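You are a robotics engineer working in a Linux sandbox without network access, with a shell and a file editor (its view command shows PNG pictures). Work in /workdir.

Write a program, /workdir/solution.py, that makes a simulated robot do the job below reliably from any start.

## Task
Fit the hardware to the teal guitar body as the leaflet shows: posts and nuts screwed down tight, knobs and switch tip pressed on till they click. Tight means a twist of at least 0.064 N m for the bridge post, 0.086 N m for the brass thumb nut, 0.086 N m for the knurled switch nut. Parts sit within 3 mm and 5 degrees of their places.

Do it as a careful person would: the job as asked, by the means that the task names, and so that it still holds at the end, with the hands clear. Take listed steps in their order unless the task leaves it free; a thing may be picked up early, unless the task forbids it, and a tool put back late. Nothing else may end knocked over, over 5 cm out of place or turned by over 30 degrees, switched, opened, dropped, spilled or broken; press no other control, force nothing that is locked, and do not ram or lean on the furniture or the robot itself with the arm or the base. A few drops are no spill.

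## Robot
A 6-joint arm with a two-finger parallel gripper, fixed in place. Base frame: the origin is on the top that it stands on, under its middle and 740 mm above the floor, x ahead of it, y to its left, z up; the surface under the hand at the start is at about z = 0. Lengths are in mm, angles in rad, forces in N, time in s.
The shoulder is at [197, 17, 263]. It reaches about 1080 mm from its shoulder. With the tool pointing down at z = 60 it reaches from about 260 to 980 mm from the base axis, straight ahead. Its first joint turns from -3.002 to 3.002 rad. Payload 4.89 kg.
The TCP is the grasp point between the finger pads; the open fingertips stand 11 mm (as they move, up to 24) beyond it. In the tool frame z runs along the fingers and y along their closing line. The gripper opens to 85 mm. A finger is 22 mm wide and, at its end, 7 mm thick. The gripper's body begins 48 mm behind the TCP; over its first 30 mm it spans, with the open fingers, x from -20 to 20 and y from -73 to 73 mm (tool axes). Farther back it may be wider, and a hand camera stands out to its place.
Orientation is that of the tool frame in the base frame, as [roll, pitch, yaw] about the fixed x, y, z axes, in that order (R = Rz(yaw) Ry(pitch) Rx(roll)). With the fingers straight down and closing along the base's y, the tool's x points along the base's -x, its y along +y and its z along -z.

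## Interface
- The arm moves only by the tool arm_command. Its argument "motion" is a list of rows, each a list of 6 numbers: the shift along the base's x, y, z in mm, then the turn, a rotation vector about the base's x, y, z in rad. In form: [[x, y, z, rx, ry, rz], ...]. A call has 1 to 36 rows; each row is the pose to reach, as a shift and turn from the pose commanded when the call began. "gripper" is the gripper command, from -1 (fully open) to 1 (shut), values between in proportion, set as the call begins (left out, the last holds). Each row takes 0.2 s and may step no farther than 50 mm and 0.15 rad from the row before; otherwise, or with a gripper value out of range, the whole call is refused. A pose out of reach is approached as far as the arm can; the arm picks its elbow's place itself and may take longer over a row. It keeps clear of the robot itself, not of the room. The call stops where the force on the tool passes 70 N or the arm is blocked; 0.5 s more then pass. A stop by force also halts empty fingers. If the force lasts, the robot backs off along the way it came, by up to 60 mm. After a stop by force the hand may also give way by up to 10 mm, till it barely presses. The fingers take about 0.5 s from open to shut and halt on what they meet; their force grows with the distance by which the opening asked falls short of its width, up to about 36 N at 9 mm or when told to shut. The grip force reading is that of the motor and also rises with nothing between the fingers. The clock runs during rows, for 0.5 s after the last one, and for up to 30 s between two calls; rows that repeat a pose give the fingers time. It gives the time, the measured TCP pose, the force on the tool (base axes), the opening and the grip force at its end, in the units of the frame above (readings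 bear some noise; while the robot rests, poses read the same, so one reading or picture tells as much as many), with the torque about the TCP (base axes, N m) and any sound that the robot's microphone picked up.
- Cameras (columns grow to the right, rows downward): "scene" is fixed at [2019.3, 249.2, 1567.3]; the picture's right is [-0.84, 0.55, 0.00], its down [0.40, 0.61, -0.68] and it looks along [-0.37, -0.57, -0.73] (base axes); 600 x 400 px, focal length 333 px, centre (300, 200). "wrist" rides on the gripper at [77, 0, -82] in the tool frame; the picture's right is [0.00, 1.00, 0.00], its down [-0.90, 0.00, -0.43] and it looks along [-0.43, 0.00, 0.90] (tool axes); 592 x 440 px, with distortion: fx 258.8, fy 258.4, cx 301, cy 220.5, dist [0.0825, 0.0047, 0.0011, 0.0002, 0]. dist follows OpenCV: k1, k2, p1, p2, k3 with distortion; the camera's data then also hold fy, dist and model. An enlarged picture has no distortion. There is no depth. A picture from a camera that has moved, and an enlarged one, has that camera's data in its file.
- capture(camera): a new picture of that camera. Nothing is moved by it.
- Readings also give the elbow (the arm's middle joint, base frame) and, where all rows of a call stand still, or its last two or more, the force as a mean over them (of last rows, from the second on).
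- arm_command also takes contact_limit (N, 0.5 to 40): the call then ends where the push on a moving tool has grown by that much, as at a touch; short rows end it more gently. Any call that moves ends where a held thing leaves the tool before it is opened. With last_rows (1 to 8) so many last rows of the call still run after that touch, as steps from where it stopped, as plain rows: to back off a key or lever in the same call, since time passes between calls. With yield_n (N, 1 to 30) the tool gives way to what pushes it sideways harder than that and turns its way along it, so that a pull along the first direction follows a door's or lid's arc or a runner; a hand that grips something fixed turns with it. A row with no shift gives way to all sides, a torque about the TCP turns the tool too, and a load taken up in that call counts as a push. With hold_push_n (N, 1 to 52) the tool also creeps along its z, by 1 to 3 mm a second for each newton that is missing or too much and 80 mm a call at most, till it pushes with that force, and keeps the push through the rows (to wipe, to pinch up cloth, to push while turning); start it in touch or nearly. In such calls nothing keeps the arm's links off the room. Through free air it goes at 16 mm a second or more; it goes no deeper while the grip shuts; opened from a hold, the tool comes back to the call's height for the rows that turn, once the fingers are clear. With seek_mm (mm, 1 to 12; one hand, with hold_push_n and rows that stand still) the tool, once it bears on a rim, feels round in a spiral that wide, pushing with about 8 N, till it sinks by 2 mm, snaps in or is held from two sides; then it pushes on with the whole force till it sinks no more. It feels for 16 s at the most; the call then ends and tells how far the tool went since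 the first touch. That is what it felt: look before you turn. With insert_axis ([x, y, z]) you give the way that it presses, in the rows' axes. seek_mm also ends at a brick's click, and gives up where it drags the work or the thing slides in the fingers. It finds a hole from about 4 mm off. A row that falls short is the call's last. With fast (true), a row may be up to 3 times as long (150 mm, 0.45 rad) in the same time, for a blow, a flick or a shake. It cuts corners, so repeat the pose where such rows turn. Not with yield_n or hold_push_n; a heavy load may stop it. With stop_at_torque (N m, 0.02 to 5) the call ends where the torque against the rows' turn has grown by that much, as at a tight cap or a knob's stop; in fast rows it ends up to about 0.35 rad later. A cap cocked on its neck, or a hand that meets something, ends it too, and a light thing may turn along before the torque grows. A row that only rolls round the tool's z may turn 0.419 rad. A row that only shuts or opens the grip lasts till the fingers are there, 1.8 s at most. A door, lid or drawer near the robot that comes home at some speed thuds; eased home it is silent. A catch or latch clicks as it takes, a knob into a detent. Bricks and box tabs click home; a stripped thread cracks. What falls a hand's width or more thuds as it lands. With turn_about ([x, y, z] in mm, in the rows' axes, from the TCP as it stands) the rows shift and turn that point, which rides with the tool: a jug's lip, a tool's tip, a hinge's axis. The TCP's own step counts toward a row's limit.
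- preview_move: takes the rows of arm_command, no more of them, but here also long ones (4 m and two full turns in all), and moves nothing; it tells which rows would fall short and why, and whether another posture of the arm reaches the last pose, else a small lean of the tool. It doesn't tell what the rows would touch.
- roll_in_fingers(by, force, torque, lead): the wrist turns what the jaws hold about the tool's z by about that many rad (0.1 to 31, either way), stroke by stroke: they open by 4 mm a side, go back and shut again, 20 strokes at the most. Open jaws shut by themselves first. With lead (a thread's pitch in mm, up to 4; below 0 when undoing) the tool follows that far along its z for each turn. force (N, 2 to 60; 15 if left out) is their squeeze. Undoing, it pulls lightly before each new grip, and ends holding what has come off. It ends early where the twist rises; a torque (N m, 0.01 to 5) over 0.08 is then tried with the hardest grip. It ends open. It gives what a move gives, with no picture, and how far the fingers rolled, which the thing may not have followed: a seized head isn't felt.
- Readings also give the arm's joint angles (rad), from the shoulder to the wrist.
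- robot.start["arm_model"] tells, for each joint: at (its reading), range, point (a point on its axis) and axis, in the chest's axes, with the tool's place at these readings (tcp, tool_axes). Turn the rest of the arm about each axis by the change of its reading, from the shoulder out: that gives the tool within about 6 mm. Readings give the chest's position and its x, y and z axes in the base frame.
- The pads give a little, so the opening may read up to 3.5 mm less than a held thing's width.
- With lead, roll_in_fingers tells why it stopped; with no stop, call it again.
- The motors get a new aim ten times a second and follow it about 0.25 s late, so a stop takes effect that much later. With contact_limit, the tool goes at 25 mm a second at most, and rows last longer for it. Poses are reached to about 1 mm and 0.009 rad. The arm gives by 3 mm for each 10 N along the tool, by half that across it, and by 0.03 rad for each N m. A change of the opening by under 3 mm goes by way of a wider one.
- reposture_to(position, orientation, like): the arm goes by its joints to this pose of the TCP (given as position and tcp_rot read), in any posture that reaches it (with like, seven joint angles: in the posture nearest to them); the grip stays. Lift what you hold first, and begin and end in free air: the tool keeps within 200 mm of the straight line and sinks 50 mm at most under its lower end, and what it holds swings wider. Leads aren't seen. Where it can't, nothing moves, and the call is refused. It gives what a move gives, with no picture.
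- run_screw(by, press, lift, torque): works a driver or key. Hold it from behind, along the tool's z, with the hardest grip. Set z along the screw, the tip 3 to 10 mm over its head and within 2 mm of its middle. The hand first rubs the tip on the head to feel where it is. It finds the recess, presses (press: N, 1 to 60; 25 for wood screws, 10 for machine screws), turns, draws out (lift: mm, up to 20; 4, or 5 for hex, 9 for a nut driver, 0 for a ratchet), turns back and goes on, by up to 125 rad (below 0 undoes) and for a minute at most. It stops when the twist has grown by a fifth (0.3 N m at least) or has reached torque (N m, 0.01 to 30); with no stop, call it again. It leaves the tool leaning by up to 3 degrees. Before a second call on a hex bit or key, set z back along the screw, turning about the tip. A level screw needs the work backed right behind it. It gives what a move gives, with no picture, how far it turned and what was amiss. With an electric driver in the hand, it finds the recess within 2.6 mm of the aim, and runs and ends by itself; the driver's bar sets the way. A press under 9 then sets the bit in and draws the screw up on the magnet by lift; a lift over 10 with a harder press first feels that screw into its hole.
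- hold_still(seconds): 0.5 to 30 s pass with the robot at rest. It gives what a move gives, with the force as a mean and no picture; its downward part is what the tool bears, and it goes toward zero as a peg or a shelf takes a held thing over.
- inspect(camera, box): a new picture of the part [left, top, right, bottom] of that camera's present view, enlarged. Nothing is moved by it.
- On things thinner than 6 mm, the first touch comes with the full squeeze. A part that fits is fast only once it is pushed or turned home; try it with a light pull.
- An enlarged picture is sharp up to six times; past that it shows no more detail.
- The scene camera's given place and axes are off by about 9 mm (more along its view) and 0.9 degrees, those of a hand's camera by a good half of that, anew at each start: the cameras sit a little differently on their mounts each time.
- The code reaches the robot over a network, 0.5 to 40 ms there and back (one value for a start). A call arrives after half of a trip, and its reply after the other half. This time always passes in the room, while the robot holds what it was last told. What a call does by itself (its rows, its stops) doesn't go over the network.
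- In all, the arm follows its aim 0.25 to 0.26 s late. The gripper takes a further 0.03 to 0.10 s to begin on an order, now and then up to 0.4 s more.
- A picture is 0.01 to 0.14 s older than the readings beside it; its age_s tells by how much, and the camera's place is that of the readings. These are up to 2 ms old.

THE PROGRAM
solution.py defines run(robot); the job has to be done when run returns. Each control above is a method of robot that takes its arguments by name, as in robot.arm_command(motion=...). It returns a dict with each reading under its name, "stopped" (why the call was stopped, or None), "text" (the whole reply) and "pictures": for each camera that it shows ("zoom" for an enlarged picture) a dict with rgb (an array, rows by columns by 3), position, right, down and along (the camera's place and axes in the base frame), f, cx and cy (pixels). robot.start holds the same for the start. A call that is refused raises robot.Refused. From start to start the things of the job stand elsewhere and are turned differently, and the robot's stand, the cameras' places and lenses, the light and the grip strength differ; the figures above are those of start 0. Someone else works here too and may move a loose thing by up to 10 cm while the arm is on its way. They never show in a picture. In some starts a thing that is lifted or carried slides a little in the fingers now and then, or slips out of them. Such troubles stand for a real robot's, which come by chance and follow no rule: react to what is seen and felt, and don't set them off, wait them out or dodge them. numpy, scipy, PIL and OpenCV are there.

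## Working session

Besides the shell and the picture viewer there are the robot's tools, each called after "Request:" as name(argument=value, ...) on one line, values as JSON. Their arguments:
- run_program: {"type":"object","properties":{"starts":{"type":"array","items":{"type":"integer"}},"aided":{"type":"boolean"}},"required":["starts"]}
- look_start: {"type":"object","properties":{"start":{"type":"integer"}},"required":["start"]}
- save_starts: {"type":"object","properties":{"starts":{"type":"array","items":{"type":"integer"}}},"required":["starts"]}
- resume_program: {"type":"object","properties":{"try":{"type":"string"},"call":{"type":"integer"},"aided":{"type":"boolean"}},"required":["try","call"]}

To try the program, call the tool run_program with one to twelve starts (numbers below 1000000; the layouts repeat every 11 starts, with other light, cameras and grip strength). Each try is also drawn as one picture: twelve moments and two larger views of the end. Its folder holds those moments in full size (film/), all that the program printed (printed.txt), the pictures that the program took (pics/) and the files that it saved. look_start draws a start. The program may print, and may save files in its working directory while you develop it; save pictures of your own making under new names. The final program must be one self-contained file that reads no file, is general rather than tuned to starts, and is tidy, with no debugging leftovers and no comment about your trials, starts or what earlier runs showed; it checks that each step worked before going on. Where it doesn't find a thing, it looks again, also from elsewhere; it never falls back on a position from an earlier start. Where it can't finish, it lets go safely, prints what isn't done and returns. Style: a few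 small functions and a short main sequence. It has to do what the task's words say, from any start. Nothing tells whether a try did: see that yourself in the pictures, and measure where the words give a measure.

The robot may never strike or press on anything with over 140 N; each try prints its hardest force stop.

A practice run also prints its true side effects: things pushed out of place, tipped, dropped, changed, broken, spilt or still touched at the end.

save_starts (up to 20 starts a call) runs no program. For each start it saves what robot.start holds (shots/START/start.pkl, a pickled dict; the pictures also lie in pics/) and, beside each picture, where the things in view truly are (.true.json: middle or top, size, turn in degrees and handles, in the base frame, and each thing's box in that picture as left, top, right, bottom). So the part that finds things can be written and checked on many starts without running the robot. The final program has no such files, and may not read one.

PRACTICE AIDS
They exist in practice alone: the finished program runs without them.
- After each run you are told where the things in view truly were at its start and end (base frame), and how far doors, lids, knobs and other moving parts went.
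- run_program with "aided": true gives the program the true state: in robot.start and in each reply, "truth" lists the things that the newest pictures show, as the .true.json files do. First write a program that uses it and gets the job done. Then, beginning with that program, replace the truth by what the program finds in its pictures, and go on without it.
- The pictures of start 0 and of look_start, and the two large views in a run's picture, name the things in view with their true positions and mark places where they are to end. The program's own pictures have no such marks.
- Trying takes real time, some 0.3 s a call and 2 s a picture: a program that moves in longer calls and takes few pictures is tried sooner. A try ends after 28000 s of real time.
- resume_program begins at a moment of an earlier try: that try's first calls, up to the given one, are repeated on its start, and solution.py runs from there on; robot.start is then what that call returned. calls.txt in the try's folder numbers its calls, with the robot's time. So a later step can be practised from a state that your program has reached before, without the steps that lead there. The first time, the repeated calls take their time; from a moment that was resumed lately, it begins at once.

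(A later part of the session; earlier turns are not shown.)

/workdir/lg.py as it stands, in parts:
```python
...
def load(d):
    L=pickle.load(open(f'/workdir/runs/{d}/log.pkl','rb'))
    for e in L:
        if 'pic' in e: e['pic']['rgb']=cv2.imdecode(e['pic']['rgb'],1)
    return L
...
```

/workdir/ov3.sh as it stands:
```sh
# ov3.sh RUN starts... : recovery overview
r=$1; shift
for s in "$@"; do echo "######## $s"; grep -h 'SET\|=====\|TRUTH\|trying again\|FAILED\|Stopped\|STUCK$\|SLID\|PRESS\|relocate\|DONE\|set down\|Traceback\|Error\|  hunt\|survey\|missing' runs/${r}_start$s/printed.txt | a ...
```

```bash
cd /workdir; bash ov3.sh 029 168 169 170 174 | cut -c1-150
```

```text
######## 168
SET [-100, -101, 6, 2, 15]
===== bridge post (0, 37) 76.2
  missing []
  DONE bridge post 283.5
===== bridge post (0, -37) 283.5
  DONE bridge post 416.7
===== tailpiece (-46, 0) 416.7
  hunt [27, 28, 29, 30] [ 366.41 -662.38    5.69] body [-182.  -58.] lean 0 bottom -0.3 1.47
  TRUTH {((366.0, -662.0, 6.0), 0, 98.0)} hunt at [ 358.46 -670.66   64.79] 467.7 cpu 75
  DONE tailpiece 538.2
===== saddle bridge (0, 0) 538.2
  hunt [40, 41, 42, 43] [ 309.13 -505.69   47.75] body [-27.   1.] lean 90 bottom 41.3 1.79
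  TRUTH {((309.0, -505.0, 48.0), 90, -105.0)} hunt at [ 309.86 -516.03   87.  ] 590.3 cpu 140
saddle bridge: the fingers met something on their way down, trying again
  hunt [45, 46, 47, 48] [ 308.99 -505.84   47.9 ] body [-27.   1.] lean 90 bottom 41.4 1.77
  TRUTH {((309.0, -505.0, 48.0), 90, -83.0)} hunt at [ 303.3  -506.58   47.75] 657.7 cpu 141
saddle bridge: the fingers met something on their way down, trying again
  hunt [50, 51, 52, 53] [ 309.4  -505.71   48.54] body [-27.   0.] lean 90 bottom 42.0 1.7
  TRUTH {((309.0, -505.0, 48.0), 90, -83.0)} hunt at [ 309.77 -505.93   47.9 ] 724.9 cpu 141
saddle bridge: the fingers met something on their way down, trying again
  hunt [55, 56, 57, 58] [ 309.37 -508.28   47.95] body [-29.   0.] lean 90 bottom 41.4 1.2
  TRUTH {((309.0, -505.0, 48.0), 90, -83.0)} hunt at [ 308.37 -505.98   48.54] 792.5 cpu 138
saddle bridge: the fingers met something on their way down, trying again
  hunt [60, 61, 62, 63] [ 309.47 -510.89   52.11] body [-32.   0.] lean 148 bottom 37.4 0.87
  TRUTH {((309.0, -505.0, 48.0), 90, -83.0)} hunt at [ 310.9  -507.89   47.95] 856.9 cpu 139
  missing ['saddle bridge']
  hunt [72, 73, 74, 75] [ 307.83 -511.85   53.55] body [-33.   2.] lean 148 bottom 40.5 0.89
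  TRUTH {((309.0, -505.0, 48.0), 90, -83.0)} hunt at [ 310.9  -507.89   47.95] 1004.6 cpu 136
  hunt [76, 77, 78, 79] [ 433.34 -562.65   41.55] body [ -84. -124.] lean 147 bottom 32.8 0.79
  TRUTH {((309.0, -505.0, 48.0), 90, -83.0)} hunt at [ 450.73 -501.85   47.95] 1053.6 cpu 130
  hunt [80, 81, 82, 83] [ 370.76 -413.49   41.21] body [ 65. -61.] lean 150 bottom 32.5 0.68
  TRUTH {((309.0, -505.0, 48.0), 90, -83.0)} hunt at [ 375.58 -383.77   47.95] 1101.2 cpu 133
  hunt [84, 85, 86, 87] [ 269.26 -422.35   38.  ] body [57. 40.] lean 164 bottom 30.2 0.76
  TRUTH {((309.0, -505.0, 48.0), 90, -83.0)} hunt at [ 235.75 -389.82   47.95] 1148.9 cpu 131
  hunt [88, 89, 90, 91] [ 268.78 -445.08   39.83] body [34. 41.] lean 162 bottom 31.9 0.76
  TRUTH {((309.0, -505.0, 48.0), 90, -83.0)} hunt at [ 171.07 -513.93   47.95] 1194.5 cpu 133
  hunt [92, 93, 94, 95] [ 142.84 -712.87    8.6 ] body [-234.  167.] lean 67 bottom 0.2 1.63
  TRUTH {((309.0, -505.0, 48.0), 90, -83.0)} hunt at [ 246.22 -632.01   47.95] 1240.4 cpu 134
saddle bridge: the fingers did not close on it, trying again
  hunt [98, 99, 100, 101] [ 139.32 -716.58   24.44] body [-237.  171.] lean 90 bottom 17.9 1.5
  TRUTH {((309.0, -505.0, 48.0), 90, -83.0)} hunt at [ 144.19 -717.64    8.6 ] 1318.3 cpu 133
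saddle bridge: the fingers did not close on it, trying again
  hunt [104, 105, 106, 107] [ 109.15 -771.54   10.53] body [-292.  201.] lean 109 bottom 2.4 1.75
  TRUTH {((309.0, -505.0, 48.0), 90, -83.0)} hunt at [ 148.16 -721.42   24.44] 1392.4 cpu 135
saddle bridge: the fingers met something on their way down, trying again
  hunt [109, 110, 111, 112] [ 103.56 -737.28   29.04] body [-258.  207.] lean 117 bottom 20.4 1.7
  TRUTH {((309.0, -505.0, 48.0), 90, -83.0)} hunt at [ 105.6  -763.45   10.53] 1469.7 cpu 133
saddle bridge: the fingers did not close on it, trying again
  hunt [115, 116, 117, 118] [ 144.13 -711.12    9.2 ] body [-232.  166.] lean 90 bottom 2.7 1.76
  TRUTH {((309.0, -505.0, 48.0), 90, -83.0)} hunt at [ 106.03 -743.43   29.04] 1548.4 cpu 135
saddle bridge: the fingers met something on their way down, trying again
  hunt [120, 121, 122, 123] [ 117.55 -792.21   11.08] body [-313.  193.] lean 108 bottom 2.9 1.74
  TRUTH {((309.0, -505.0, 48.0), 90, -83.0)} hunt at [ 144.97 -713.71    9.2 ] 1617.1 cpu 131
saddle bridge: the fingers met something on their way down, trying again
  hunt [125, 126, 127, 128] [ 123.53 -808.58   10.57] body [-329.  187.] lean 111 bottom 2.2 1.68
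  TRUTH {((309.0, -505.0, 48.0), 90, -83.0)} hunt at [ 113.9  -784.37   11.08] 1694.3 cpu 122
saddle bridge: the fingers met something on their way down, trying again
FAILED the saddle bridge could not be fitted
  DONE saddle bridge 1749.0
===== switch tip (186, 80) 1749.0
  hunt [133, 134, 135, 136] [228.19 -82.5    9.43] body [397.  81.] lean 0 bottom 0.9 1.54
  TRUTH {((228.0, -82.0, 9.0), 0, 118.0)} hunt at [228.17 -81.96  46.3 ] 1797.7 cpu 21
  DONE switch tip 1854.1
######## 169
SET [0, 1, 5, 6]
===== bridge post (0, 37) 76.0
  missing []
  hunt [21, 22, 23, 24] [530.02 251.19  56.82] body [0. 9.] lean 0 bottom 41.8 1.19
  TRUTH {((530.0, 251.0, 57.0), 0, -175.0)} hunt at [530.01 251.32  64.7 ] 226.3 cpu 83
  DONE bridge post 389.0
===== bridge post (0, -37) 389.0
bridge post: a move ended early (out of reach), trying again
  hunt [36, 37, 38, 39] [618.97 143.83  50.75] body [-89. 116.] lean 64 bottom 40.6 1.01
  TRUTH {((619.0, 144.0, 51.0), 65, -180.0)} hunt at [620.02 154.55  72.4 ] 451.8 cpu 86
bridge post: there is no way to grip it, trying again
  hunt [40, 41, 42, 43] [618.95 143.82  50.85] body [-89. 116.] lean 64 bottom 40.7 1.01
  TRUTH {((619.0, 144.0, 51.0), 65, -180.0)} hunt at [618.97 143.83  50.75] 500.0 cpu 87
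bridge post: there is no way to grip it, trying again
  hunt [44, 45, 46, 47] [618.79 143.8   51.2 ] body [-89. 116.] lean 65 bottom 41.2 0.97
  TRUTH {((619.0, 144.0, 51.0), 65, -180.0)} hunt at [618.95 143.82  50.85] 547.2 cpu 85
bridge post: there is no way to grip it, trying again
  hunt [48, 49, 50, 51] [709.63  69.15  73.43] body [-179.  191.] lean 62 bottom 62.9 0.59
  TRUTH {((619.0, 144.0, 51.0), 65, -180.0)} hunt at [618.79 143.8   51.2 ] 594.7 cpu 86
  missing ['bridge post']
  hunt [60, 61, 62, 63] [634.18  79.82   7.69] body [-104.  180.] lean 78 bottom -1.7 0.54
  TRUTH {((619.0, 144.0, 51.0), 65, -180.0)} hunt at [618.79 143.8   51.2 ] 743.9 cpu 85
  hunt [64, 65, 66, 67] [799.85  60.77  22.7 ] body [-270.  199.] lean 90 bottom 13.7 0.48
  TRUTH {((619.0, 144.0, 51.0), 65, -180.0)} hunt at [758.62 149.84  51.2 ] 789.6 cpu 83
  hunt [68, 69, 70, 71] [645.03 309.99  43.48] body [-115.  -50.] lean 32 bottom 28.7 0.59
  TRUTH {((619.0, 144.0, 51.0), 65, -180.0)} hunt at [683.47 267.91  51.2 ] 840.3 cpu 84
  hunt [72, 73, 74, 75] [578.45 300.27  43.68] body [-49. -40.] lean 0 bottom 28.7 0.66
  TRUTH {((619.0, 144.0, 51.0), 65, -180.0)} hunt at [543.64 261.87  51.2 ] 888.0 cpu 82
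  hunt [76, 77, 78, 79] [415.46 225.77  81.06] body [114.  34.] lean 69 bottom 71.6 0.45
  TRUTH {((619.0, 144.0, 51.0), 65, -180.0)} hunt at [478.96 137.75  51.2 ] 933.5 cpu 83
  hunt [80, 81, 82, 83] [579.78  95.63  36.06] body [-50. 164.] lean 105 bottom 26.6 0.47
  TRUTH {((619.0, 144.0, 51.0), 65, -180.0)} hunt at [554.11  19.68  51.2 ] 979.0 cpu 79
  hunt [84, 85, 86, 87] [763.28  77.85  38.49] body [-233.  182.] lean 80 bottom 29.1 0.54
  TRUTH {((619.0, 144.0, 51.0), 65, -180.0)} hunt at [693.94  25.72  51.2 ] 1025.0 cpu 80
FAILED the bridge post was not found
  DONE bridge post 1025.0
===== jack cup (-114, -52) 1025.0
  hunt [91, 92, 93, 94] [768.38 316.75  13.06] body [-239.  -57.] lean 78 bottom 0.0 0.99
  TRUTH {((768.0, 317.0, 13.0), 79, -167.0)} hunt at [783.27 320.25  57.31] 1110.1 cpu 36
jack cup: the fingers met something on their way down, trying again
  hunt [96, 97, 98, 99] [766.52 316.86  12.58] body [-237.  -57.] lean 81 bottom -0.5 0.96
  TRUTH {((767.0, 316.0, 13.0), 79, -166.0)} hunt at [768.3  316.56  13.06] 1178.0 cpu 35
jack cup: the fingers met something on their way down, trying again
  hunt [101, 102, 103, 104] [766.45 316.76  12.92] body [-237.  -57.] lean 81 bottom -0.2 0.99
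  TRUTH {((767.0, 316.0, 13.0), 79, -166.0)} hunt at [765.07 316.29  12.58] 1246.5 cpu 36
jack cup: the fingers met something on their way down, trying again
  hunt [106, 107, 108, 109] [745.79 325.36  14.56] body [-216.  -65.] lean 79 bottom 1.6 0.76
  TRUTH {((767.0, 316.0, 13.0), 79, -166.0)} hunt at [766.31 317.45  12.92] 1316.0 cpu 35
jack cup: the fingers met something on their way down, trying again
  hunt [111, 112, 113, 114] [746.46 322.62  16.51] body [-217.  -63.] lean 81 bottom 3.4 0.78
  TRUTH {((767.0, 316.0, 13.0), 79, -166.0)} hunt at [756.21 317.76  14.56] 1379.7 cpu 35
jack cup: it is not where it was expected, trying again
  hunt [117, 118, 119, 120] [747.09 322.99  16.67] body [-217.  -63.] lean 80 bottom 3.6 0.74
  TRUTH {((767.0, 316.0, 13.0), 79, -166.0)} hunt at [758.33 317.9   16.51] 1444.8 cpu 34
  missing ['bridge post', 'jack cup']
  hunt [129, 130, 131, 132] [768.04 318.68  18.67] body [-238.  -59.] lean 90 bottom 4.2 0.63
  TRUTH {((767.0, 316.0, 13.0), 79, -166.0)} hunt at [758.33 317.9   16.51] 1598.8 cpu 35
  hunt [133, 134, 135, 136] [801.31 333.23  10.87] body [-271.  -73.] lean 79 bottom -2.1 0.6
  TRUTH {((767.0, 316.0, 13.0), 79, -166.0)} hunt at [898.16 323.94  16.51] 1652.9 cpu 36
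  hunt [137, 138, 139, 140] [774.72 355.49  12.3 ] body [-245.  -95.] lean 28 bottom -3.9 0.26
  TRUTH {((767.0, 316.0, 13.0), 79, -166.0)} hunt at [823.01 442.02  16.51] 1711.5 cpu 37
  hunt [141, 142, 143, 144] [654.27 474.31   9.36] body [-125. -214.] lean 79 bottom -3.6 0.44
  TRUTH {((767.0, 316.0, 13.0), 79, -166.0)} hunt at [683.18 435.97  16.51] 1760.9 cpu 35
  hunt [145, 146, 147, 148] [646.62 280.54  49.27] body [-117.  -21.] lean 73 bottom 35.3 0.51
  TRUTH {((767.0, 316.0, 13.0), 79, -166.0)} hunt at [618.5  311.86  16.51] 1809.9 cpu 37
  hunt [149, 150, 151, 152] [773.4   97.57  10.67] body [-243.  163.] lean 71 bottom -3.7 0.53
  TRUTH {((767.0, 316.0, 13.0), 79, -166.0)} hunt at [693.65 193.78  16.51] 1856.0 cpu 35
  hunt [153, 154, 155, 156] [767.76 308.74  16.69] body [-238.  -49.] lean 156 bottom -0.8 0.44
  TRUTH {((767.0, 316.0, 13.0), 79, -166.0)} hunt at [833.48 199.83  16.51] 1910.2 cpu 37
FAILED the jack cup was not found
  DONE jack cup 1910.2
===== saddle bridge (0, 0) 1910.2
  hunt [160, 161, 162, 163] [548.12 250.52  47.85] body [-18.   9.] lean 0 bottom 41.6 1.82
  TRUTH {((548.0, 251.0, 48.0), 0, 180.0)} hunt at [548.12 250.78  77.85] 1992.4 cpu 135
  DONE saddle bridge 2057.1
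######## 170
SET [-100, -101, 6, 2, 15]
===== bridge post (0, 37) 76.7
  missing []
  DONE bridge post 313.1
===== bridge post (0, -37) 313.1
  DONE bridge post 471.8
===== tailpiece (-46, 0) 471.8
  hunt [33, 34, 35, 36] [ 294.17 -499.31   52.17] body [-20.  16.] lean 31 bottom 42.1 1.62
  TRUTH {((295.0, -499.0, 52.0), 149, -97.0)} hunt at [ 292.41 -530.11   86.51] 525.8 cpu 76
  DONE tailpiece 595.1
===== saddle bridge (0, 0) 595.1
  hunt [46, 47, 48, 49] [ 374.76 -555.5    47.53] body [-76. -65.] lean 90 bottom 41.0 1.68
  TRUTH {((375.0, -555.0, 48.0), 90, 178.0)} hunt at [ 376.21 -569.17   79.88] 649.8 cpu 138
  set down [0.81 0.51 0.6 ] 0.3 hand [-1.57  0.   -0.95]
saddle bridge: it had to be stood up first, trying again
  hunt [52, 53, 54, 55] [ 383.95 -317.09   48.43] body [162. -75.] lean 90 bottom 41.9 1.73
  TRUTH {((383.0, -317.0, 48.0), 90, 22.0)} hunt at [ 389.97 -318.88   51.27] 730.8 cpu 138
saddle bridge: it slipped out of the fingers, trying again
  hunt [58, 59, 60, 61] [ 385.03 -317.46   48.81] body [162. -76.] lean 90 bottom 42.3 1.76
  TRUTH {((384.0, -318.0, 48.0), 90, 21.0)} hunt at [ 384.26 -314.7    85.1 ] 805.0 cpu 139
  set down [ 0.47 -0.29 -0.4 ] 3.8 hand [-1.57  0.   -0.95]
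saddle bridge: it had to be stood up first, trying again
  hunt [64, 65, 66, 67] [ 396.32 -318.54   47.56] body [161. -87.] lean 0 bottom 41.3 1.69
  TRUTH {((396.0, -319.0, 48.0), 0, 180.0)} hunt at [ 389.57 -319.67   50.36] 884.3 cpu 137
  DONE saddle bridge 951.3
===== switch tip (186, 80) 951.3
  hunt [77, 78, 79, 80] [240.05 -74.77   6.96] body [405.  68.] lean 122 bottom 0.3 1.24
  TRUTH {((240.0, -75.0, 4.0), 90, 31.0)} hunt at [235.06 -80.87  46.28] 1003.4 cpu 24
switch tip: there is no way to grip it, trying again
  hunt [81, 82, 83, 84] [240.12 -74.2    5.65] body [406.  68.] lean 117 bottom -0.7 1.15
  TRUTH {((240.0, -75.0, 4.0), 90, 31.0)} hunt at [240.05 -74.77   6.96] 1046.8 cpu 24
switch tip: there is no way to grip it, trying again
  hunt [85, 86, 87, 88] [240.19 -74.79   6.08] body [405.  68.] lean 113 bottom -0.0 1.2
  TRUTH {((240.0, -75.0, 4.0), 90, 31.0)} hunt at [240.12 -74.2    5.65] 1089.2 cpu 23
switch tip: there is no way to grip it, trying again
  hunt [89, 90, 91, 92] [ 222.22 -154.17   13.57] body [326.  87.] lean 138 bottom 6.1 0.81
  TRUTH {((240.0, -75.0, 4.0), 90, 31.0)} hunt at [240.19 -74.79   6.08] 1130.4 cpu 24
  missing ['switch tip']
  hunt [101, 102, 103, 104] [ 186.42 -159.4    11.22] body [321. 122.] lean 116 bottom 5.0 0.82
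  TRUTH {((240.0, -75.0, 4.0), 90, 31.0)} hunt at [240.19 -74.79   6.08] 1273.4 cpu 24
  hunt [105, 106, 107, 108] [301.53 -79.27  65.03] body [401.   7.] lean 127 bottom 58.1 0.53
  TRUTH {((240.0, -75.0, 4.0), 90, 31.0)} hunt at [380.02 -68.74   6.08] 1314.0 cpu 24
  hunt [109, 110, 111, 112] [208.7  -28.5   11.28] body [452. 100.] lean 46 bottom 2.2 0.63
  TRUTH {((240.0, -75.0, 4.0), 90, 31.0)} hunt at [304.87  49.33   6.08] 1357.0 cpu 23
  hunt [113, 114, 115] [206.15 -26.79  12.6 ] body [454. 102.] lean 90 bottom 8.1 0.73
  TRUTH {((240.0, -75.0, 4.0), 90, 31.0)} hunt at [165.04  43.29   6.08] 1396.4 cpu 19
  hunt [116, 117] [ 188.58 -150.9    31.41] body [329. 120.] lean 136 bottom 24.0 0.75
  TRUTH {((240.0, -75.0, 4.0), 90, 31.0)} hunt at [100.36 -80.83   6.08] 1423.5 cpu 13
  hunt [118, 119, 120, 121] [ 220.89 -153.71   10.38] body [327.  88.] lean 46 bottom 1.2 0.87
  TRUTH {((240.0, -75.0, 4.0), 90, 31.0)} hunt at [ 175.51 -198.9     6.08] 1452.9 cpu 23
  hunt [122, 123, 124, 125] [ 314.76 -295.36   40.5 ] body [185.  -5.] lean 90 bottom 36.0 0.82
  TRUTH {((240.0, -75.0, 4.0), 90, 31.0)} hunt at [ 315.34 -192.86    6.08] 1494.4 cpu 23
FAILED the switch tip was not found
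  DONE switch tip 1494.4
######## 174
SET [5, -110, 13, 16, 15]
===== jack cup (-114, -52) 75.4
  missing []
  hunt [21, 22, 23, 24] [ 384.79 -708.45   12.45] body [-229.  -73.] lean 79 bottom -0.5 0.93
  TRUTH {((385.0, -708.0, 13.0), 79, -135.0)} hunt at [ 364.34 -686.71   59.23] 227.3 cpu 36
jack cup: the fingers met something on their way down, trying again
  hunt [26, 27, 28, 29] [ 384.54 -708.42   12.28] body [-229.  -73.] lean 80 bottom -0.7 0.89
  TRUTH {((385.0, -708.0, 13.0), 79, -135.0)} hunt at [ 384.33 -708.58   12.45] 300.8 cpu 36
jack cup: the fingers met something on their way down, trying again
  hunt [31, 32, 33, 34] [ 384.31 -707.85   12.67] body [-228.  -73.] lean 81 bottom -0.5 0.89
  TRUTH {((385.0, -708.0, 13.0), 79, -136.0)} hunt at [ 383.29 -709.01   12.28] 368.8 cpu 37
jack cup: the fingers met something on their way down, trying again
  hunt [36, 37, 38, 39] [ 387.52 -700.99   15.86] body [-221.  -76.] lean 57 bottom -0.0 0.52
  TRUTH {((385.0, -708.0, 13.0), 79, -137.0)} hunt at [ 383.88 -708.42   12.67] 438.1 cpu 37
  missing ['jack cup']
  hunt [48, 49, 50, 51] [ 411.68 -632.23   29.7 ] body [-153. -101.] lean 90 bottom 15.2 0.32
  TRUTH {((385.0, -708.0, 13.0), 79, -137.0)} hunt at [ 383.88 -708.42   12.67] 588.0 cpu 37
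  hunt [52, 53, 54, 55] [ 527.21 -801.25   23.06] body [-322. -215.] lean 75 bottom 9.5 0.31
  TRUTH {((385.0, -708.0, 13.0), 79, -137.0)} hunt at [ 523.71 -702.37   12.67] 644.4 cpu 38
  hunt [56, 57, 58, 59] [ 413.22 -545.79   45.19] body [ -66. -103.] lean 78 bottom 32.1 0.53
  TRUTH {((385.0, -708.0, 13.0), 79, -137.0)} hunt at [ 448.56 -584.3    12.67] 699.1 cpu 37
  hunt [60, 61, 62, 63] [ 357.02 -529.58   43.92] body [-50. -47.] lean 77 bottom 30.7 0.48
  TRUTH {((385.0, -708.0, 13.0), 79, -137.0)} hunt at [ 308.74 -590.34   12.67] 746.9 cpu 37
  hunt [64, 65, 66, 67] [ 228.65 -721.81   24.51] body [-241.   83.] lean 90 bottom 10.0 0.94
  TRUTH {((385.0, -708.0, 13.0), 79, -137.0)} hunt at [ 244.05 -714.46   12.67] 793.3 cpu 37
jack cup: it is not where it was expected, trying again
jack cup: a move ended early (out of reach), trying again
  hunt [70, 71, 72, 73] [ 227.67 -721.76   24.94] body [-241.   84.] lean 90 bottom 10.4 0.68
  TRUTH {((385.0, -708.0, 13.0), 79, -137.0)} hunt at [ 228.65 -721.81   24.51] 859.9 cpu 38
  missing ['jack cup']
  hunt [82, 83, 84, 85] [ 227.86 -721.94   24.69] body [-241.   84.] lean 90 bottom 10.2 0.64
  TRUTH {((385.0, -708.0, 13.0), 79, -137.0)} hunt at [ 228.65 -721.81   24.51] 1004.9 cpu 37
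  hunt [86, 87, 88, 89] [ 285.82 -733.33   72.57] body [-253.   26.] lean 69 bottom 58.1 0.44
  TRUTH {((385.0, -708.0, 13.0), 79, -137.0)} hunt at [ 368.48 -715.77   24.51] 1054.0 cpu 37
  hunt [90, 91, 92, 93] [ 260.53 -519.92   52.91] body [-39.  50.] lean 82 bottom 39.6 0.43
  TRUTH {((385.0, -708.0, 13.0), 79, -137.0)} hunt at [ 293.33 -597.7    24.51] 1102.9 cpu 36
  hunt [94, 95, 96, 97] [ 227.28 -695.8    12.47] body [-215.   84.] lean 72 bottom -1.7 0.74
  TRUTH {((385.0, -708.0, 13.0), 79, -137.0)} hunt at [ 153.5  -603.74   24.51] 1148.8 cpu 37
  hunt [98, 99, 100, 101] [ 183.72 -767.45   15.74] body [-287.  128.] lean 63 bottom 0.4 0.51
  TRUTH set() hunt at [  88.82 -727.86   24.51] 1196.5 cpu 37
  hunt [102, 103, 104, 105] [ 258.31 -813.     43.93] body [-333.   54.] lean 80 bottom 30.8 0.53
  TRUTH {((385.0, -708.0, 13.0), 79, -137.0)} hunt at [ 163.97 -845.93   24.51] 1252.5 cpu 38
  hunt [106, 107, 108, 109] [ 221.26 -809.79   37.16] body [-329.   91.] lean 74 bottom 23.4 0.54
  TRUTH {((385.0, -708.0, 13.0), 79, -137.0)} hunt at [ 303.8  -839.89   24.51] 1310.5 cpu 37
FAILED the jack cup was not found
  DONE jack cup 1310.5
===== slim white pickup (105, 0) 1310.5
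  DONE slim white pickup 1383.4
===== slim pickup ring (105, 0) 1383.4
  hunt [119, 120, 121, 122] [ 334.89 -286.78   45.35] body [193. -25.] lean 0 bottom 41.8 1.74
  TRUTH {((335.0, -287.0, 46.0), 0, 90.0)} hunt at [ 334.73 -287.09   53.6 ] 1431.0 cpu 94
  SLID [-0.39  0.    0.45 -0.   -0.    0.  ] 0.59
  DONE slim pickup ring 1499.4
===== switch tip (186, 80) 1499.4
  hunt [132, 133, 134, 135] [ 239.49 -157.61    5.36] body [323.  69.] lean 75 bottom -1.2 1.26
  TRUTH {((239.0, -157.0, 5.0), 90, 80.0)} hunt at [ 274.74 -141.46   46.1 ] 1553.3 cpu 22
switch tip: it slipped out of the fingers, trying again
  hunt [141, 142, 143, 144] [ 226.41 -295.14   75.24] body [185.  84.] lean 26 bottom 65.6 1.32
  TRUTH {((226.0, -295.0, 74.0), 27, -13.0)} hunt at [ 230.44 -295.12   79.22] 1638.7 cpu 22
  DONE switch tip 1702.6
===== control knob (-86, -104) 1702.6
  hunt [153, 154, 155, 156] [ 400.56 -601.9    50.86] body [-123.  -90.] lean 0 bottom 42.9 1.44
  TRUTH {((401.0, -602.0, 50.0), 0, 120.0)} hunt at [ 388.6  -601.88   81.14] 1758.7 cpu 29
  DONE control knob 1827.0
```

```bash
cd /workdir; grep -n -A22 '===== jack cup' runs/029_start174/printed.txt | cut -c1-220 | head -60; cat vt.py; cat lg.py; python vt.py 3 0.8 029_start174:21,22,25,30,35,64 || true
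```

```text
4:===== jack cup (-114, -52) 75.4
5-survey [('control knob', [342.4, -802.9, 0.0], np.float64(1.92)), ('control knob', [322.3, -689.3, 0.0], np.float64(1.91)), ('control knob', [297.3, -735.9, 0.0], np.float64(1.9)), ('silver pickup', [410.2, -19.9, 0.0]
6-  missing []
7-  grip 0.0 of 0.0 yaw 180 tilt -0.0 [ 0.    0.   39.16] clear 133
8-  measure 18 [-0.02 -0.42  0.  ] 0.0 1.48
9-  measure 19 [ 0.06 -0.3   0.  ] 0.0 1.69
10-  width 28.6 0.12 [-0.42 -0.56 -0.36]
11-  measure 20 [-0.11 -0.91  0.  ] 0.0 1.57
12-  DROP at [ 371.98 -686.73   49.08] body frame [-206.83  -60.73   49.  ]
13-jack cup: dropped on purpose, trying again
14-  TROUBLE at 203.0 [ 348.4 -686.3   79.9] [ 364.34 -686.71   59.23]
15-  hunt [21, 22, 23, 24] [ 384.79 -708.45   12.45] body [-229.  -73.] lean 79 bottom -0.5 0.93
16-  hunt [21, 22, 23, 24] [ 384.79 -708.45   12.45] body [-229.  -73.] lean 79 bottom -0.5 0.93
17-  hunt [21, 22, 23, 24] [ 415.93 -701.83   12.04] body [-222. -105.] lean 81 bottom -1.1 0.49
18-  TRUTH {((385.0, -708.0, 13.0), 79, -135.0)} hunt at [ 364.34 -686.71   59.23] 227.3 cpu 36
19-  grip 44.9 of 44.9 yaw 154 tilt -0.37 [13.18 -0.   39.43] clear 126
20-  measure 25 [-0.46 -0.13  0.  ] 0.06 1.03
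21-jack cup: the fingers met something on their way down, trying again
22-  TROUBLE at 275.0 [ 406.9 -720.8   37.1] [ 384.33 -708.58   12.45]
23-  hunt [26, 27, 28, 29] [ 384.54 -708.42   12.28] body [-229.  -73.] lean 80 bottom -0.7 0.89
24-  hunt [26, 27, 28, 29] [ 385.15 -701.39   19.24] body [-222.  -74.] lean 60 bottom 3.6 0.58
25-  hunt [26, 27, 28, 29] [ 382.24 -707.03   14.81] body [-227.  -71.] lean 166 bottom -1.1 0.54
26-  TRUTH {((385.0, -708.0, 13.0), 79, -135.0)} hunt at [ 384.33 -708.58   12.45] 300.8 cpu 36
from lg import *
# vt.py cols scale run:i,j,k run:i-j ...
ims=[]
for a in sys.argv[3:]:
    r,ix=a.split(':'); L=load(r); idx=[]
    for p in ix.split(','):
        idx+=list(range(int(p.split('-')[0]),int(p.split('-')[-1])+1))
    for i in idx:
        e=L[i]; im=e['pic']['rgb'].copy(); cv2.putText(im,f"{r[-3:]} {i} {e['tag'][:18]} {e['clock']:.0f}",(5,25),0,0.8,(255,255,0),2); ims.append(im)
grid(ims,int(sys.argv[1]),scale=float(sys.argv[2]))
import pickle,cv2,numpy as np,glob,sys
def build():
    src=''.join(open(f).read() for f in sorted(glob.glob('/workdir/src/*.py')))
    import types
    m=types.ModuleType('sol'); sys.modules['sol']=m
    exec(compile(src,'sol','exec'),m.__dict__); return m
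def load(d):
    L=pickle.load(open(f'/workdir/runs/{d}/log.pkl','rb'))
    for e in L:
        if 'pic' in e: e['pic']['rgb']=cv2.imdecode(e['pic']['rgb'],1)
    return L
def grid(ims,cols,f='v/a.png',scale=1):
    ims=[cv2.resize(i,None,fx=scale,fy=scale,interpolation=cv2.INTER_AREA) for i in ims]
    h=max(i.shape[0] for i in ims);w=max(i.shape[1] for i in ims)
    ims=[cv2.copyMakeBorder(i,0,h-i.shape[0],0,w-i.shape[1],0) for i in ims]
    while len(ims)%cols: ims.append(ims[0]*0)
    cv2.imwrite('/workdir/'+f,np.vstack([np.hstack(ims[i:i+cols]) for i in range(0,len(ims),cols)])[...,::-1])
np.set_printoptions(precision=2,suppress=True,linewidth=200)
def shot_of(e):
    from sol import Shot,finger_hulls,carry
    p=dict(e['pic'])
    if p['rgb'].ndim!=3: p['rgb']=cv2.imdecode(p['rgb'],1)
    s=Shot(p,e['hand']@e['mount']); s.raw=p['rgb']
    for pts in finger_hulls(e['width']): s.hide(carry(e['hand'],pts))
    return s
def overlay(s,edges,pose,txt='',col=(255,0,255)):
    from sol import showing,carry
    im=s.raw.copy(); pts,_=showing(edges,pose,s)
    for u,v in s.pixels(carry(pose,pts)): cv2.circle(im,(int(round(u*8)),int(round(v*8))),10,col,-1,cv2.LINE_AA,3)
    cv2.putText(im,txt,(5,25),0,0.8,(255,255,0),2); return im
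```

View /workdir/v/a.png

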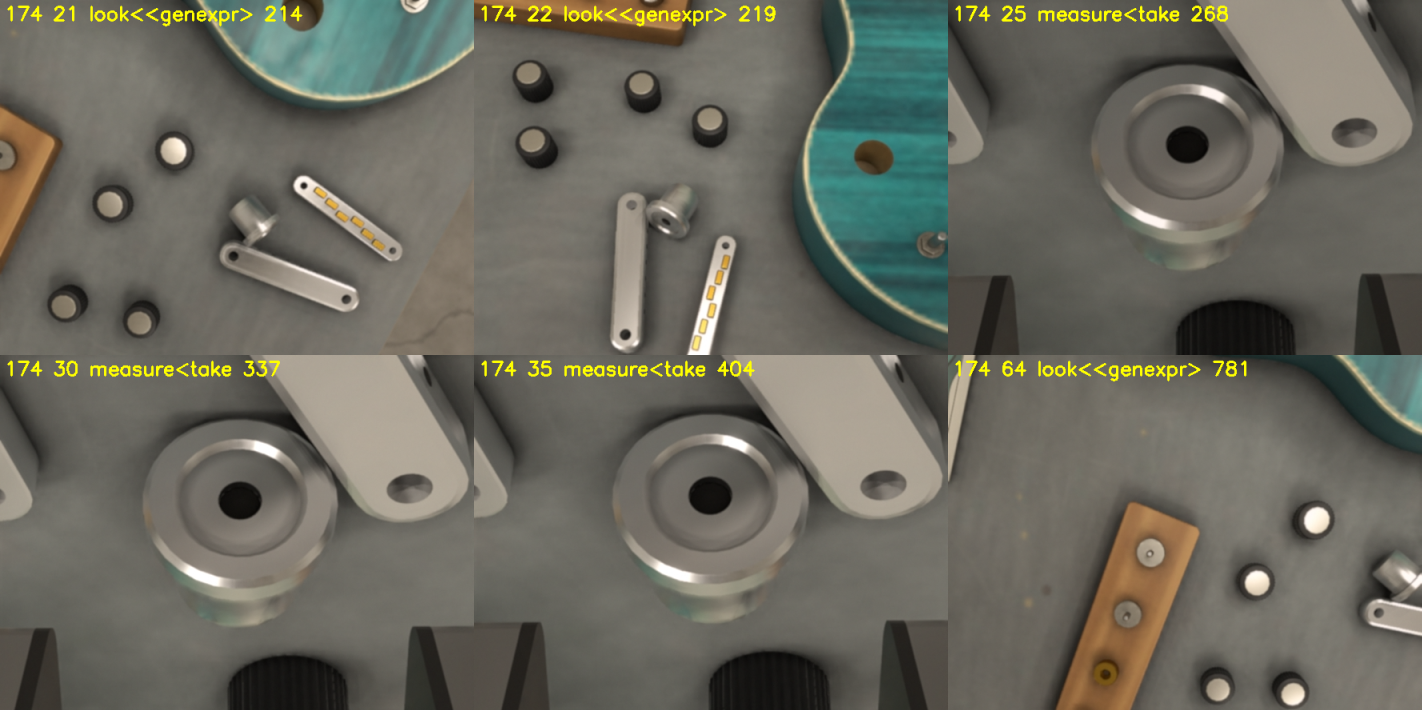

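```bash
cd /workdir; cat > e300.py <<'E'
from lg import *
import pickle
from scipy.spatial.transform import Rotation as R
for run,t0,t1 in (('029_start174',255,280),('029_start169',1140,1160)):
    C=pickle.load(open(f'runs/{run}/cmd.pkl','rb'))
    for c in C:
        if t0<c['clock']<t1: print(round(c['clock'],1),c['goal'][:3,3],c['pose'][:3,3],R.from_matrix(c['pose'][:3,:3]).as_euler('ZYX'),c['width'],c['force'],(c['stopped'] or '')[:40],c['opt'])
E
python e300.py; grep -n 'jack cup' -A8 runs/029_start16[3-7]/printed.txt runs/029_start17[1-3]/printed.txt| grep 'TRUTH\|trying\|grip ' | cut -c1-200
```

```text
259.1 [ 325.8 -688.8  225.6] [ 325.8 -688.8  225.6] [ 0.04 -0.3  -0.  ] 35.8 [ 0.  -0.5 -0.1]  {'gripper': 0.15294117647058825}
264.7 [ 392.22 -716.93  174.39] [ 392.  -716.3  173.8] [-2.42 -0.35 -0.  ] 35.8 [ 0.   1.1 -0.4]  {}
268.2 [ 425.54 -728.26   86.57] [ 426.1 -728.2   87. ] [ 2.69 -0.37 -0.  ] 35.8 [0.3 0.2 0.5]  {}
269.9 [ 412.09 -722.04   50.98] [ 412.1 -721.5   50.6] [ 2.69 -0.37  0.  ] 35.8 [ 0.1 -0.6 -0.4]  {}
271.2 [ 412.09 -722.04   49.28] [ 411.4 -722.7   49.5] [ 2.68 -0.37  0.  ] 35.8 [ 0.6 -0.8 -0.3]  {}
273.3 [ 405.58 -718.88   30.63] [ 406.7 -720.8   37.1] [ 2.68 -0.37  0.01] 35.8 [-0.7 -0.9  0.3] stopped in row 8: the force on the tool  {'contact_limit': 8}
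275.0 [ 405.58 -718.88   30.63] [ 406.9 -720.8   37.1] [ 2.68 -0.37  0.01] 35.8 [ 0.7 -0.4  1. ] stopped in row 6: the force on the tool  {'contact_limit': 8}
276.3 [ 406.9 -720.8   37.1] [ 406.5 -720.1   37.3] [ 2.69 -0.37 -0.  ] 35.8 [ 0.  -0.3  1.7]  {'gripper': 0.15294117647058825}
279.1 [ 426.74 -729.88   92.99] [ 426.1 -729.6   92.7] [ 2.69 -0.37 -0.  ] 35.8 [-0.1 -0.7  0.6]  {}
1141.8 [636.5 368.7 181.4] [636.5 368.7 181.4] [2.82 0.7  0.01] 35.8 [-0.3 -0.1  0.8]  {'gripper': 0.15294117647058825}
1146.2 [778.47 272.59  87.23] [776.  271.3  86.7] [ 1.79 -0.37  0.  ] 35.8 [-0.6 -0.7  0.3]  {}
1147.8 [775.25 286.52  51.64] [776.8 287.5  51.1] [ 1.8  -0.37  0.  ] 35.8 [-0.5 -0.4 -0.3]  {}
1149.2 [775.25 286.52  49.94] [776.  286.   50.1] [ 1.8  -0.37  0.  ] 35.8 [0.3 0.3 0.5]  {}
1151.3 [773.62 293.56  31.29] [776.6 293.3  35.9] [ 1.8  -0.37 -0.01] 36.5 [ 0.4 -1.9  8. ]  {'contact_limit': 8}
1152.9 [773.62 293.56  31.29] [776.6 293.7  36.6] [ 1.8  -0.37 -0.01] 35.9 [ 0.1 -1.5  4.2] stopped in row 5: the force on the tool  {'contact_limit': 8}
1154.2 [776.6  293.7   37.65] [777.3 294.5  36.9] [ 1.8  -0.37  0.  ] 35.9 [-1.   0.1  3.3]  {}
1155.5 [776.95 294.1   37.28] [777.3 294.5  36.9] [ 1.8  -0.37  0.  ] 35.9 [-1.  -0.7  3.9]  {'gripper': 0.15294117647058825}
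1158.2 [781.56 273.01  93.26] [781.3 272.7  91.9] [ 1.8  -0.37  0.  ] 35.9 [0.5 0.8 0.5]  {}
runs/029_start163/printed.txt-7-  grip 0.1 of 0.1 yaw -173 tilt -0.0 [ 0.   0.  34.3] clear 133
runs/029_start163/printed.txt-13-silver pickup: dropped on purpose, trying again
runs/029_start164/printed.txt-7-  grip 2.6 of 0.2 yaw -14 tilt 0.2 [ 1.25 -0.   36.03] clear 133
runs/029_start164/printed.txt-13-silver pickup: dropped on purpose, trying again
runs/029_start165/printed.txt-7-  grip 5.6 of 5.6 yaw 180 tilt -0.0 [ 0.    0.   37.12] clear 15
runs/029_start165/printed.txt-13-bridge post: dropped on purpose, trying again
runs/029_start166/printed.txt-7-  grip 0.3 of 0.3 yaw -162 tilt -0.0 [ 0.   0.  34.3] clear 133
runs/029_start166/printed.txt-13-silver pickup: dropped on purpose, trying again
runs/029_start167/printed.txt-7-  grip 0.3 of 0.3 yaw -163 tilt -0.0 [ 0.   0.  34.3] clear 133
runs/029_start167/printed.txt-13-silver pickup: dropped on purpose, trying again
runs/029_start171/printed.txt-7-  grip 5.6 of 5.6 yaw 180 tilt -0.0 [ 0.    0.   37.12] clear 113
runs/029_start171/printed.txt-13-bridge post: dropped on purpose, trying again
runs/029_start172/printed.txt-7-  grip 2.6 of 0.2 yaw -11 tilt 0.2 [ 1.25 -0.   36.03] clear 133
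runs/029_start172/printed.txt-13-silver pickup: dropped on purpose, trying again
runs/029_start172/printed.txt-35-  TRUTH {((390.0, -320.0, 61.0), 90, -159.0)} hunt at [ 389.72 -319.94   61.96] 455.9 cpu 155
runs/029_start173/printed.txt-7-  grip 7.4 of 2.5 yaw 90 tilt 0.4 [ 0.    2.15 19.77] clear 71
runs/029_start173/printed.txt-13-switch disc: dropped on purpose, trying again
runs/029_start173/printed.txt-98-  grip 2.6 of 2.6 yaw -169 tilt -0.0 [-10.     0.    35.72] clear 133
```

```bash
cd /workdir; python vt.py 4 0.62 029_start168:40,44,92,96,104,108 029_start169:36,37,91,95 029_start170:77,78; grep -n '  grip \|STUCK\|>>' runs/029_start168/printed.txt runs/029_start169/printed.txt | cut -c1-170 | head -50
```

```text
runs/029_start168/printed.txt:7:  grip 5.6 of 5.6 yaw 180 tilt -0.0 [ 0.    0.   37.12] clear 24
runs/029_start168/printed.txt:20:  grip 5.6 of 5.6 yaw 180 tilt -0.0 [ 0.    0.   37.12] clear 50
runs/029_start168/printed.txt:33:  grip 2.5 of 2.5 yaw 169 tilt -0.0 [ 0.    0.   26.69] clear 133
runs/029_start168/printed.txt:41:   >> 442.1 out of reach, approached as far as the arm can: row 6 (row 6: joint 3 at its end (1 is at the shoulder); short by 6.0 mm and 
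runs/029_start168/printed.txt:46:  grip 35.7 of 35.7 yaw -172 tilt 0.75 [-28.44   0.    27.7 ] clear 37
runs/029_start168/printed.txt:58:  grip 11.5 of 11.5 yaw -165 tilt -0.0 [ 0.   0.  26.3] clear 133
runs/029_start168/printed.txt:70:  grip 40.1 of 40.1 yaw -174 tilt 0.0 [  0.   -26.3    6.25] clear 114
runs/029_start168/printed.txt:78:  grip 41.4 of 41.4 yaw -174 tilt 0.0 [-10.   -26.3    6.25] clear 106
runs/029_start168/printed.txt:86:  grip 41.4 of 41.4 yaw -174 tilt 0.0 [ 10.   -26.3    6.25] clear 122
runs/029_start168/printed.txt:94:  grip 43.0 of 43.0 yaw 6 tilt -0.0 [ 0.   26.3   6.25] clear 115
runs/029_start168/printed.txt:128:  grip 48.9 of 48.9 yaw 112 tilt -0.0 [  0.   -26.3    6.25] clear 91
runs/029_start168/printed.txt:138:  grip 1.2 of 1.2 yaw 112 tilt 0.0 [  0.   -26.3    6.25] clear 54
runs/029_start168/printed.txt:148:  grip 48.8 of 48.8 yaw 112 tilt -0.0 [10.   26.3   6.25] clear 75
runs/029_start168/printed.txt:156:  grip 10.1 of 10.1 yaw 112 tilt -0.0 [ 0.   26.3   6.25] clear 85
runs/029_start168/printed.txt:166:  grip 41.2 of 41.2 yaw 112 tilt -0.0 [  0.   -26.3    6.25] clear 48
runs/029_start168/printed.txt:174:  grip 62.1 of 62.1 yaw 112 tilt 0.0 [-20.    26.3    6.25] clear 103
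runs/029_start168/printed.txt:182:  grip 89.8 of 89.8 yaw 112 tilt 0.0 [10.   26.3   6.25] clear 102
runs/029_start168/printed.txt:189:  grip 9.0 of 7.2 yaw 0 tilt 0.75 [ 8.5   0.   29.26] clear 88
runs/029_start168/printed.txt:201:  grip 19.6 of 19.6 yaw 35 tilt 0.95 [-5.68 -9.83 27.07] clear 39
runs/029_start168/printed.txt:209:   >> 1849.2 heard: snap
runs/029_start169/printed.txt:7:  grip 10.5 of 10.5 yaw 90 tilt 0.4 [ 0.    2.5  39.49] clear 7
runs/029_start169/printed.txt:19:  grip 0.1 of 0.1 yaw -85 tilt 0.0 [ 0.    0.   37.12] clear 103
runs/029_start169/printed.txt:32:  grip 10.8 of 10.8 yaw 90 tilt 0.4 [ 0.    2.5  39.49] clear 5
runs/029_start169/printed.txt:37:   >> 412.8 the forearm leant on something, up to 14 N
runs/029_start169/printed.txt:39:   >> 414.3 the forearm leant on something, up to 14 N
runs/029_start169/printed.txt:42:   >> 415.6 the forearm leant on something, up to 14 N
runs/029_start169/printed.txt:43:   >> 418.3 the forearm leant on something, up to 14 N
runs/029_start169/printed.txt:44:   >> 434.9 out of reach, approached as far as the arm can: row 10 (row 10: the arm is stretched; short by 5.0 mm and 0.017 rad)
runs/029_start169/printed.txt:102:  grip 0.0 of 0.0 yaw -90 tilt -0.0 [ 0.    0.   39.16] clear 122
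runs/029_start169/printed.txt:114:  grip 52.8 of 52.8 yaw 103 tilt -0.37 [13.11  0.   39.49] clear 74
runs/029_start169/printed.txt:122:  grip 58.6 of 58.6 yaw 102 tilt -0.37 [13.73 -0.   38.94] clear 72
runs/029_start169/printed.txt:130:  grip 61.9 of 61.9 yaw 102 tilt -0.37 [13.72  0.   38.95] clear 72
runs/029_start169/printed.txt:138:  grip 12.4 of 12.4 yaw -5 tilt -0.37 [13.22  0.   39.4 ] clear 95
runs/029_start169/printed.txt:146:  grip 13.3 of 13.3 yaw -5 tilt -0.37 [13.71 -0.   38.96] clear 96
runs/029_start169/printed.txt:187:  grip 3.8 of 3.8 yaw -95 tilt -0.0 [ 0.   0.  26.3] clear 133
runs/029_start169/printed.txt:199:  grip 4.4 of 4.4 yaw -90 tilt -0.0 [ 0.   0.  26.3] clear 98
```

View /workdir/v/a.png

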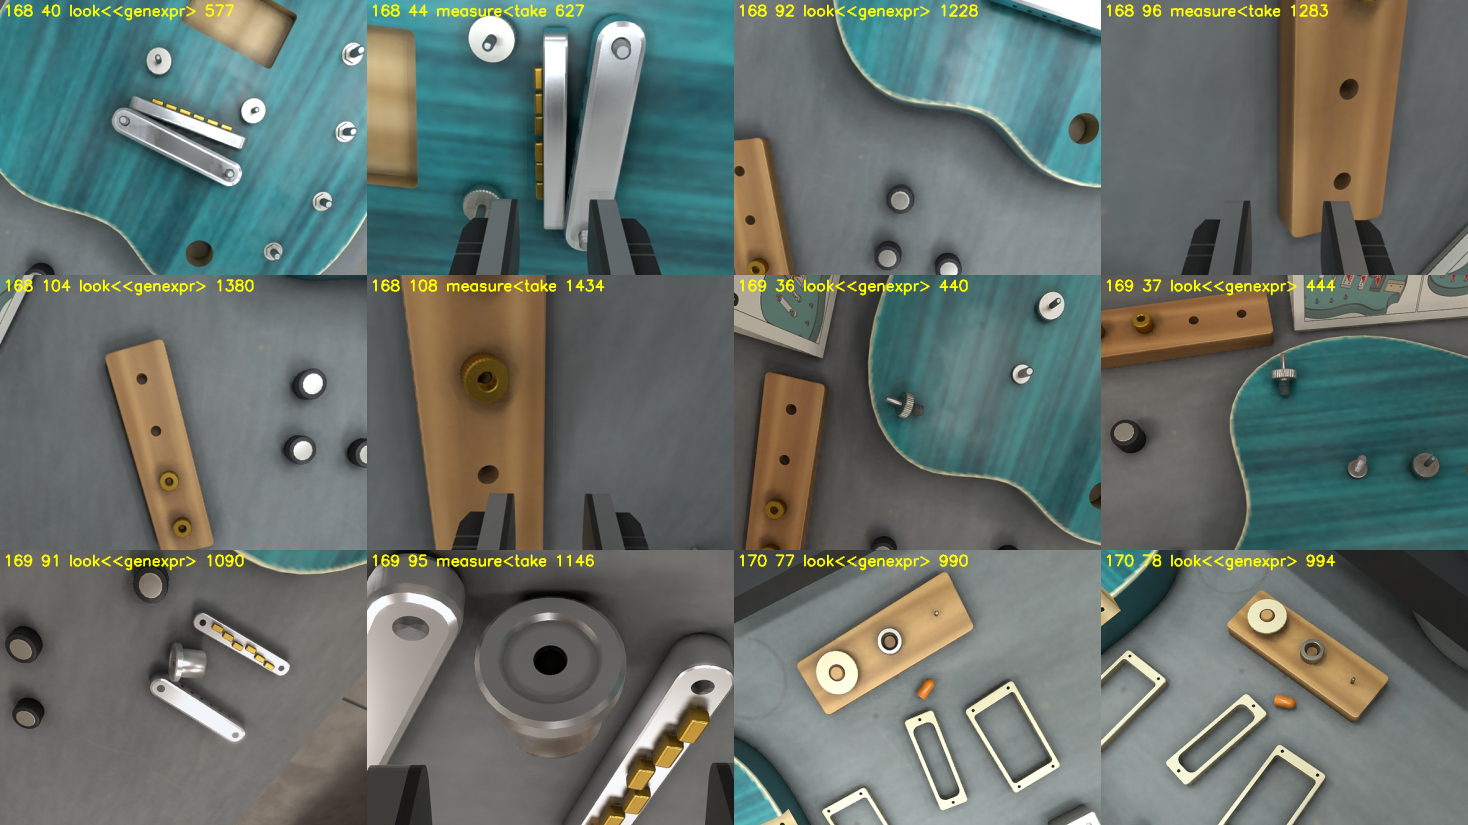

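```bash
cd /workdir; grep -l 'leant' runs/*/printed.txt | tail -20; sed -n 1,4p runs/029_start169/printed.txt | cut -c1-200; sed -n 30,46p runs/029_start169/printed.txt | cut -c1-200; cat > e301.py <<'E'
from lg import *
import pickle
from scipy.spatial.transform import Rotation as R
C=pickle.load(open(f'runs/029_start169/cmd.pkl','rb'))
for c in C:
    if 400<c['clock']<425 or 180<c['clock']<200: print(round(c['clock'],1),c['pose'][:3,3],R.from_matrix(c['pose'][:3,:3]).as_euler('ZYX'),c['width'],c['force'],c['elbow'],np.array(c['joints']))
E
python e301.py; ls runs/029_start169 runs/029_start169/film; ls shots | head -30
```

```text
runs/020_start0/printed.txt
runs/020_start4/printed.txt
runs/021_start111/printed.txt
runs/025_start121/printed.txt
runs/025_start122/printed.txt
runs/025_start123/printed.txt
runs/027_start144/printed.txt
runs/028_start158/printed.txt
runs/029_start169/printed.txt
leaflet [136. 185.] 0 0.4799876
body [530.05 260.02  -0.05] -179.85294964755826
SET [0, 1, 5, 6]
===== bridge post (0, 37) 76.0
  DONE bridge post 389.0
===== bridge post (0, -37) 389.0
  grip 10.8 of 10.8 yaw 90 tilt 0.4 [ 0.    2.5  39.49] clear 5
  measure 30 [-0.02  0.36  0.  ] 0.0 1.71
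  measure 31 [-0.19 -0.26  0.  ] 0.0 1.45
  width 18.2 0.01 [-0.25 -0.43 -0.39]
  measure 32 [-0.4 -0.3  0. ] 0.0 1.29
   >> 412.8 the forearm leant on something, up to 14 N
  DROP at [620.18 164.    62.33] body frame [-90.15  95.94  62.38]
   >> 414.3 the forearm leant on something, up to 14 N
bridge post: dropped on purpose, trying again
  TROUBLE at 414.3 [620.1 139.8  91.6] [620.02 154.55  72.4 ]
   >> 415.6 the forearm leant on something, up to 14 N
   >> 418.3 the forearm leant on something, up to 14 N
   >> 434.9 out of reach, approached as far as the arm can: row 10 (row 10: the arm is stretched; short by 5.0 mm and 0.017 rad)
bridge post: a move ended early (out of reach), trying again
  TROUBLE at 434.9 [764.8 195.7 181.8] [620.02 154.55  72.4 ]
183.0 [913.7 296.6 259.8] [ 0.33 -0.1  -0.  ] 25.1 [ 0.4 -0.3  0.2] [433.7, 74.9, 451.7] [ 0.18  1.1   0.    0.37  1.57  1.56 -0.15]
187.2 [687.5  85.2 100.3] [1.57 0.4  0.  ] 25.1 [ 0.5 -0.2  0. ] [318.0, 23.9, 600.6] [ 0.07  0.65  0.    1.69  2.31  1.97 -1.49]
188.8 [689.1  66.7  64.5] [1.57 0.4  0.  ] 25.1 [ 0.2  0.  -0.2] [338.2, 18.7, 585.4] [ 0.04  0.71  0.    1.71  2.4   1.97 -1.53]
190.1 [688.1  68.5  61.6] [1.57 0.4  0.  ] 25.1 [-0.7 -0.5 -0.2] [338.9, 19.3, 585.9] [ 0.04  0.72  0.    1.71  2.41  1.97 -1.52]
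192.1 [688.9  60.2  43.1] [1.57 0.4  0.  ] 25.1 [ 0.7 -0.4 -0.8] [350.1, 15.3, 574.0] [ 0.03  0.75  0.    1.72  2.45  1.97 -1.54]
193.7 [688.9  60.2  43. ] [1.57 0.4  0.  ] 17.8 [ 0.5  0.9 -0.3] [350.1, 15.3, 574.0] [ 0.03  0.75  0.    1.72  2.45  1.97 -1.54]
196.0 [688.6  68.6  76.9] [1.57 0.4  0.  ] 17.8 [ 0.6 -0.9  0.4] [330.7, 20.4, 591.5] [ 0.04  0.69  0.    1.71  2.38  1.97 -1.52]
402.1 [647.2  58.9  44.4] [ 1.57  0.4  -0.  ] 24.6 [ 0.7 -0.7 -0.3] [327.3, 16.5, 593.0] [ 0.03  0.69  0.    1.85  2.53  1.97 -1.54]
403.5 [646.3  57.4  43.2] [ 1.57  0.4  -0.  ] 24.6 [0.1 0.1 0.1] [330.0, 14.6, 592.6] [ 0.03  0.69  0.    1.86  2.53  1.97 -1.54]
405.1 [646.3  57.4  43.1] [ 1.57  0.4  -0.  ] 18.2 [ 0.  -0.6 -0.3] [330.0, 14.6, 592.6] [ 0.03  0.69  0.    1.86  2.53  1.97 -1.54]
407.4 [645.9  65.5  77.8] [ 1.57  0.4  -0.  ] 18.2 [-0.2  0.7 -0.5] [306.6, 19.3, 610.9] [ 0.04  0.62  0.    1.85  2.45  1.97 -1.53]
410.0 [619.8 167.3  89.6] [ 1.57  0.4  -0.  ] 18.2 [ 1.3 -0.2 -0.3] [295.2, 61.1, 610.9] [ 0.22  0.6   0.    1.81  2.32  1.96 -1.34]
412.8 [620.2 138.9  92.4] [ 1.57 -0.36 -0.01] 18.2 [ 0.  -0.6 -0.4] [266.7, -25.8, 631.8] [-0.14  0.51  0.    1.98  2.44  1.22 -1.73]
414.3 [620.1 139.8  91.6] [ 1.57 -0.35 -0.01] 32.4 [-0.1 -0.2  0.2] [266.3, -24.1, 632.4] [-0.14  0.51  0.    1.98  2.44  1.22 -1.72]
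415.6 [620.3 139.8  91.7] [ 1.57 -0.35 -0.01] 32.4 [ 0.6  0.6 -0.7] [266.3, -24.1, 632.4] [-0.14  0.51  0.    1.98  2.44  1.22 -1.72]
418.3 [618.5 119.3 145.6] [ 1.57 -0.35  0.  ] 32.4 [ 0.2 -0.5 -0.2] [222.4, -22.6, 659.7] [-0.18  0.4   0.    1.95  2.28  1.22 -1.76]
420.0 [618.5 119.3 145.6] [ 1.57 -0.35  0.  ] 85.2 [ 0.4 -0.1  0.2] [222.4, -22.6, 659.7] [-0.18  0.4   0.    1.95  2.28  1.22 -1.76]
423.9 [677.  171.2 234.9] [ 0.27  0.2  -0.  ] 85.2 [ 0.1 -0.7  0.2] [270.5, 20.5, 632.4] [ 0.07  0.52  0.    1.42  1.74  1.61 -0.19]
runs/029_start169:
calls.txt
cmd.pkl
film
film.png
log.pkl
pics
printed.txt
solution.py

runs/029_start169/film:
00_0s.png
01_42s.png
02_80s.png
03_155s.png
04_226s.png
05_432s.png
06_626s.png
07_872s.png
08_1210s.png
09_1496s.png
10_1792s.png
11_2068s.png
0
1
10
100
1000
1001
1002
1003
1004
11
12
15
19
2
22
26
3
30
33
4
44
5
55
6
7
8
9
```

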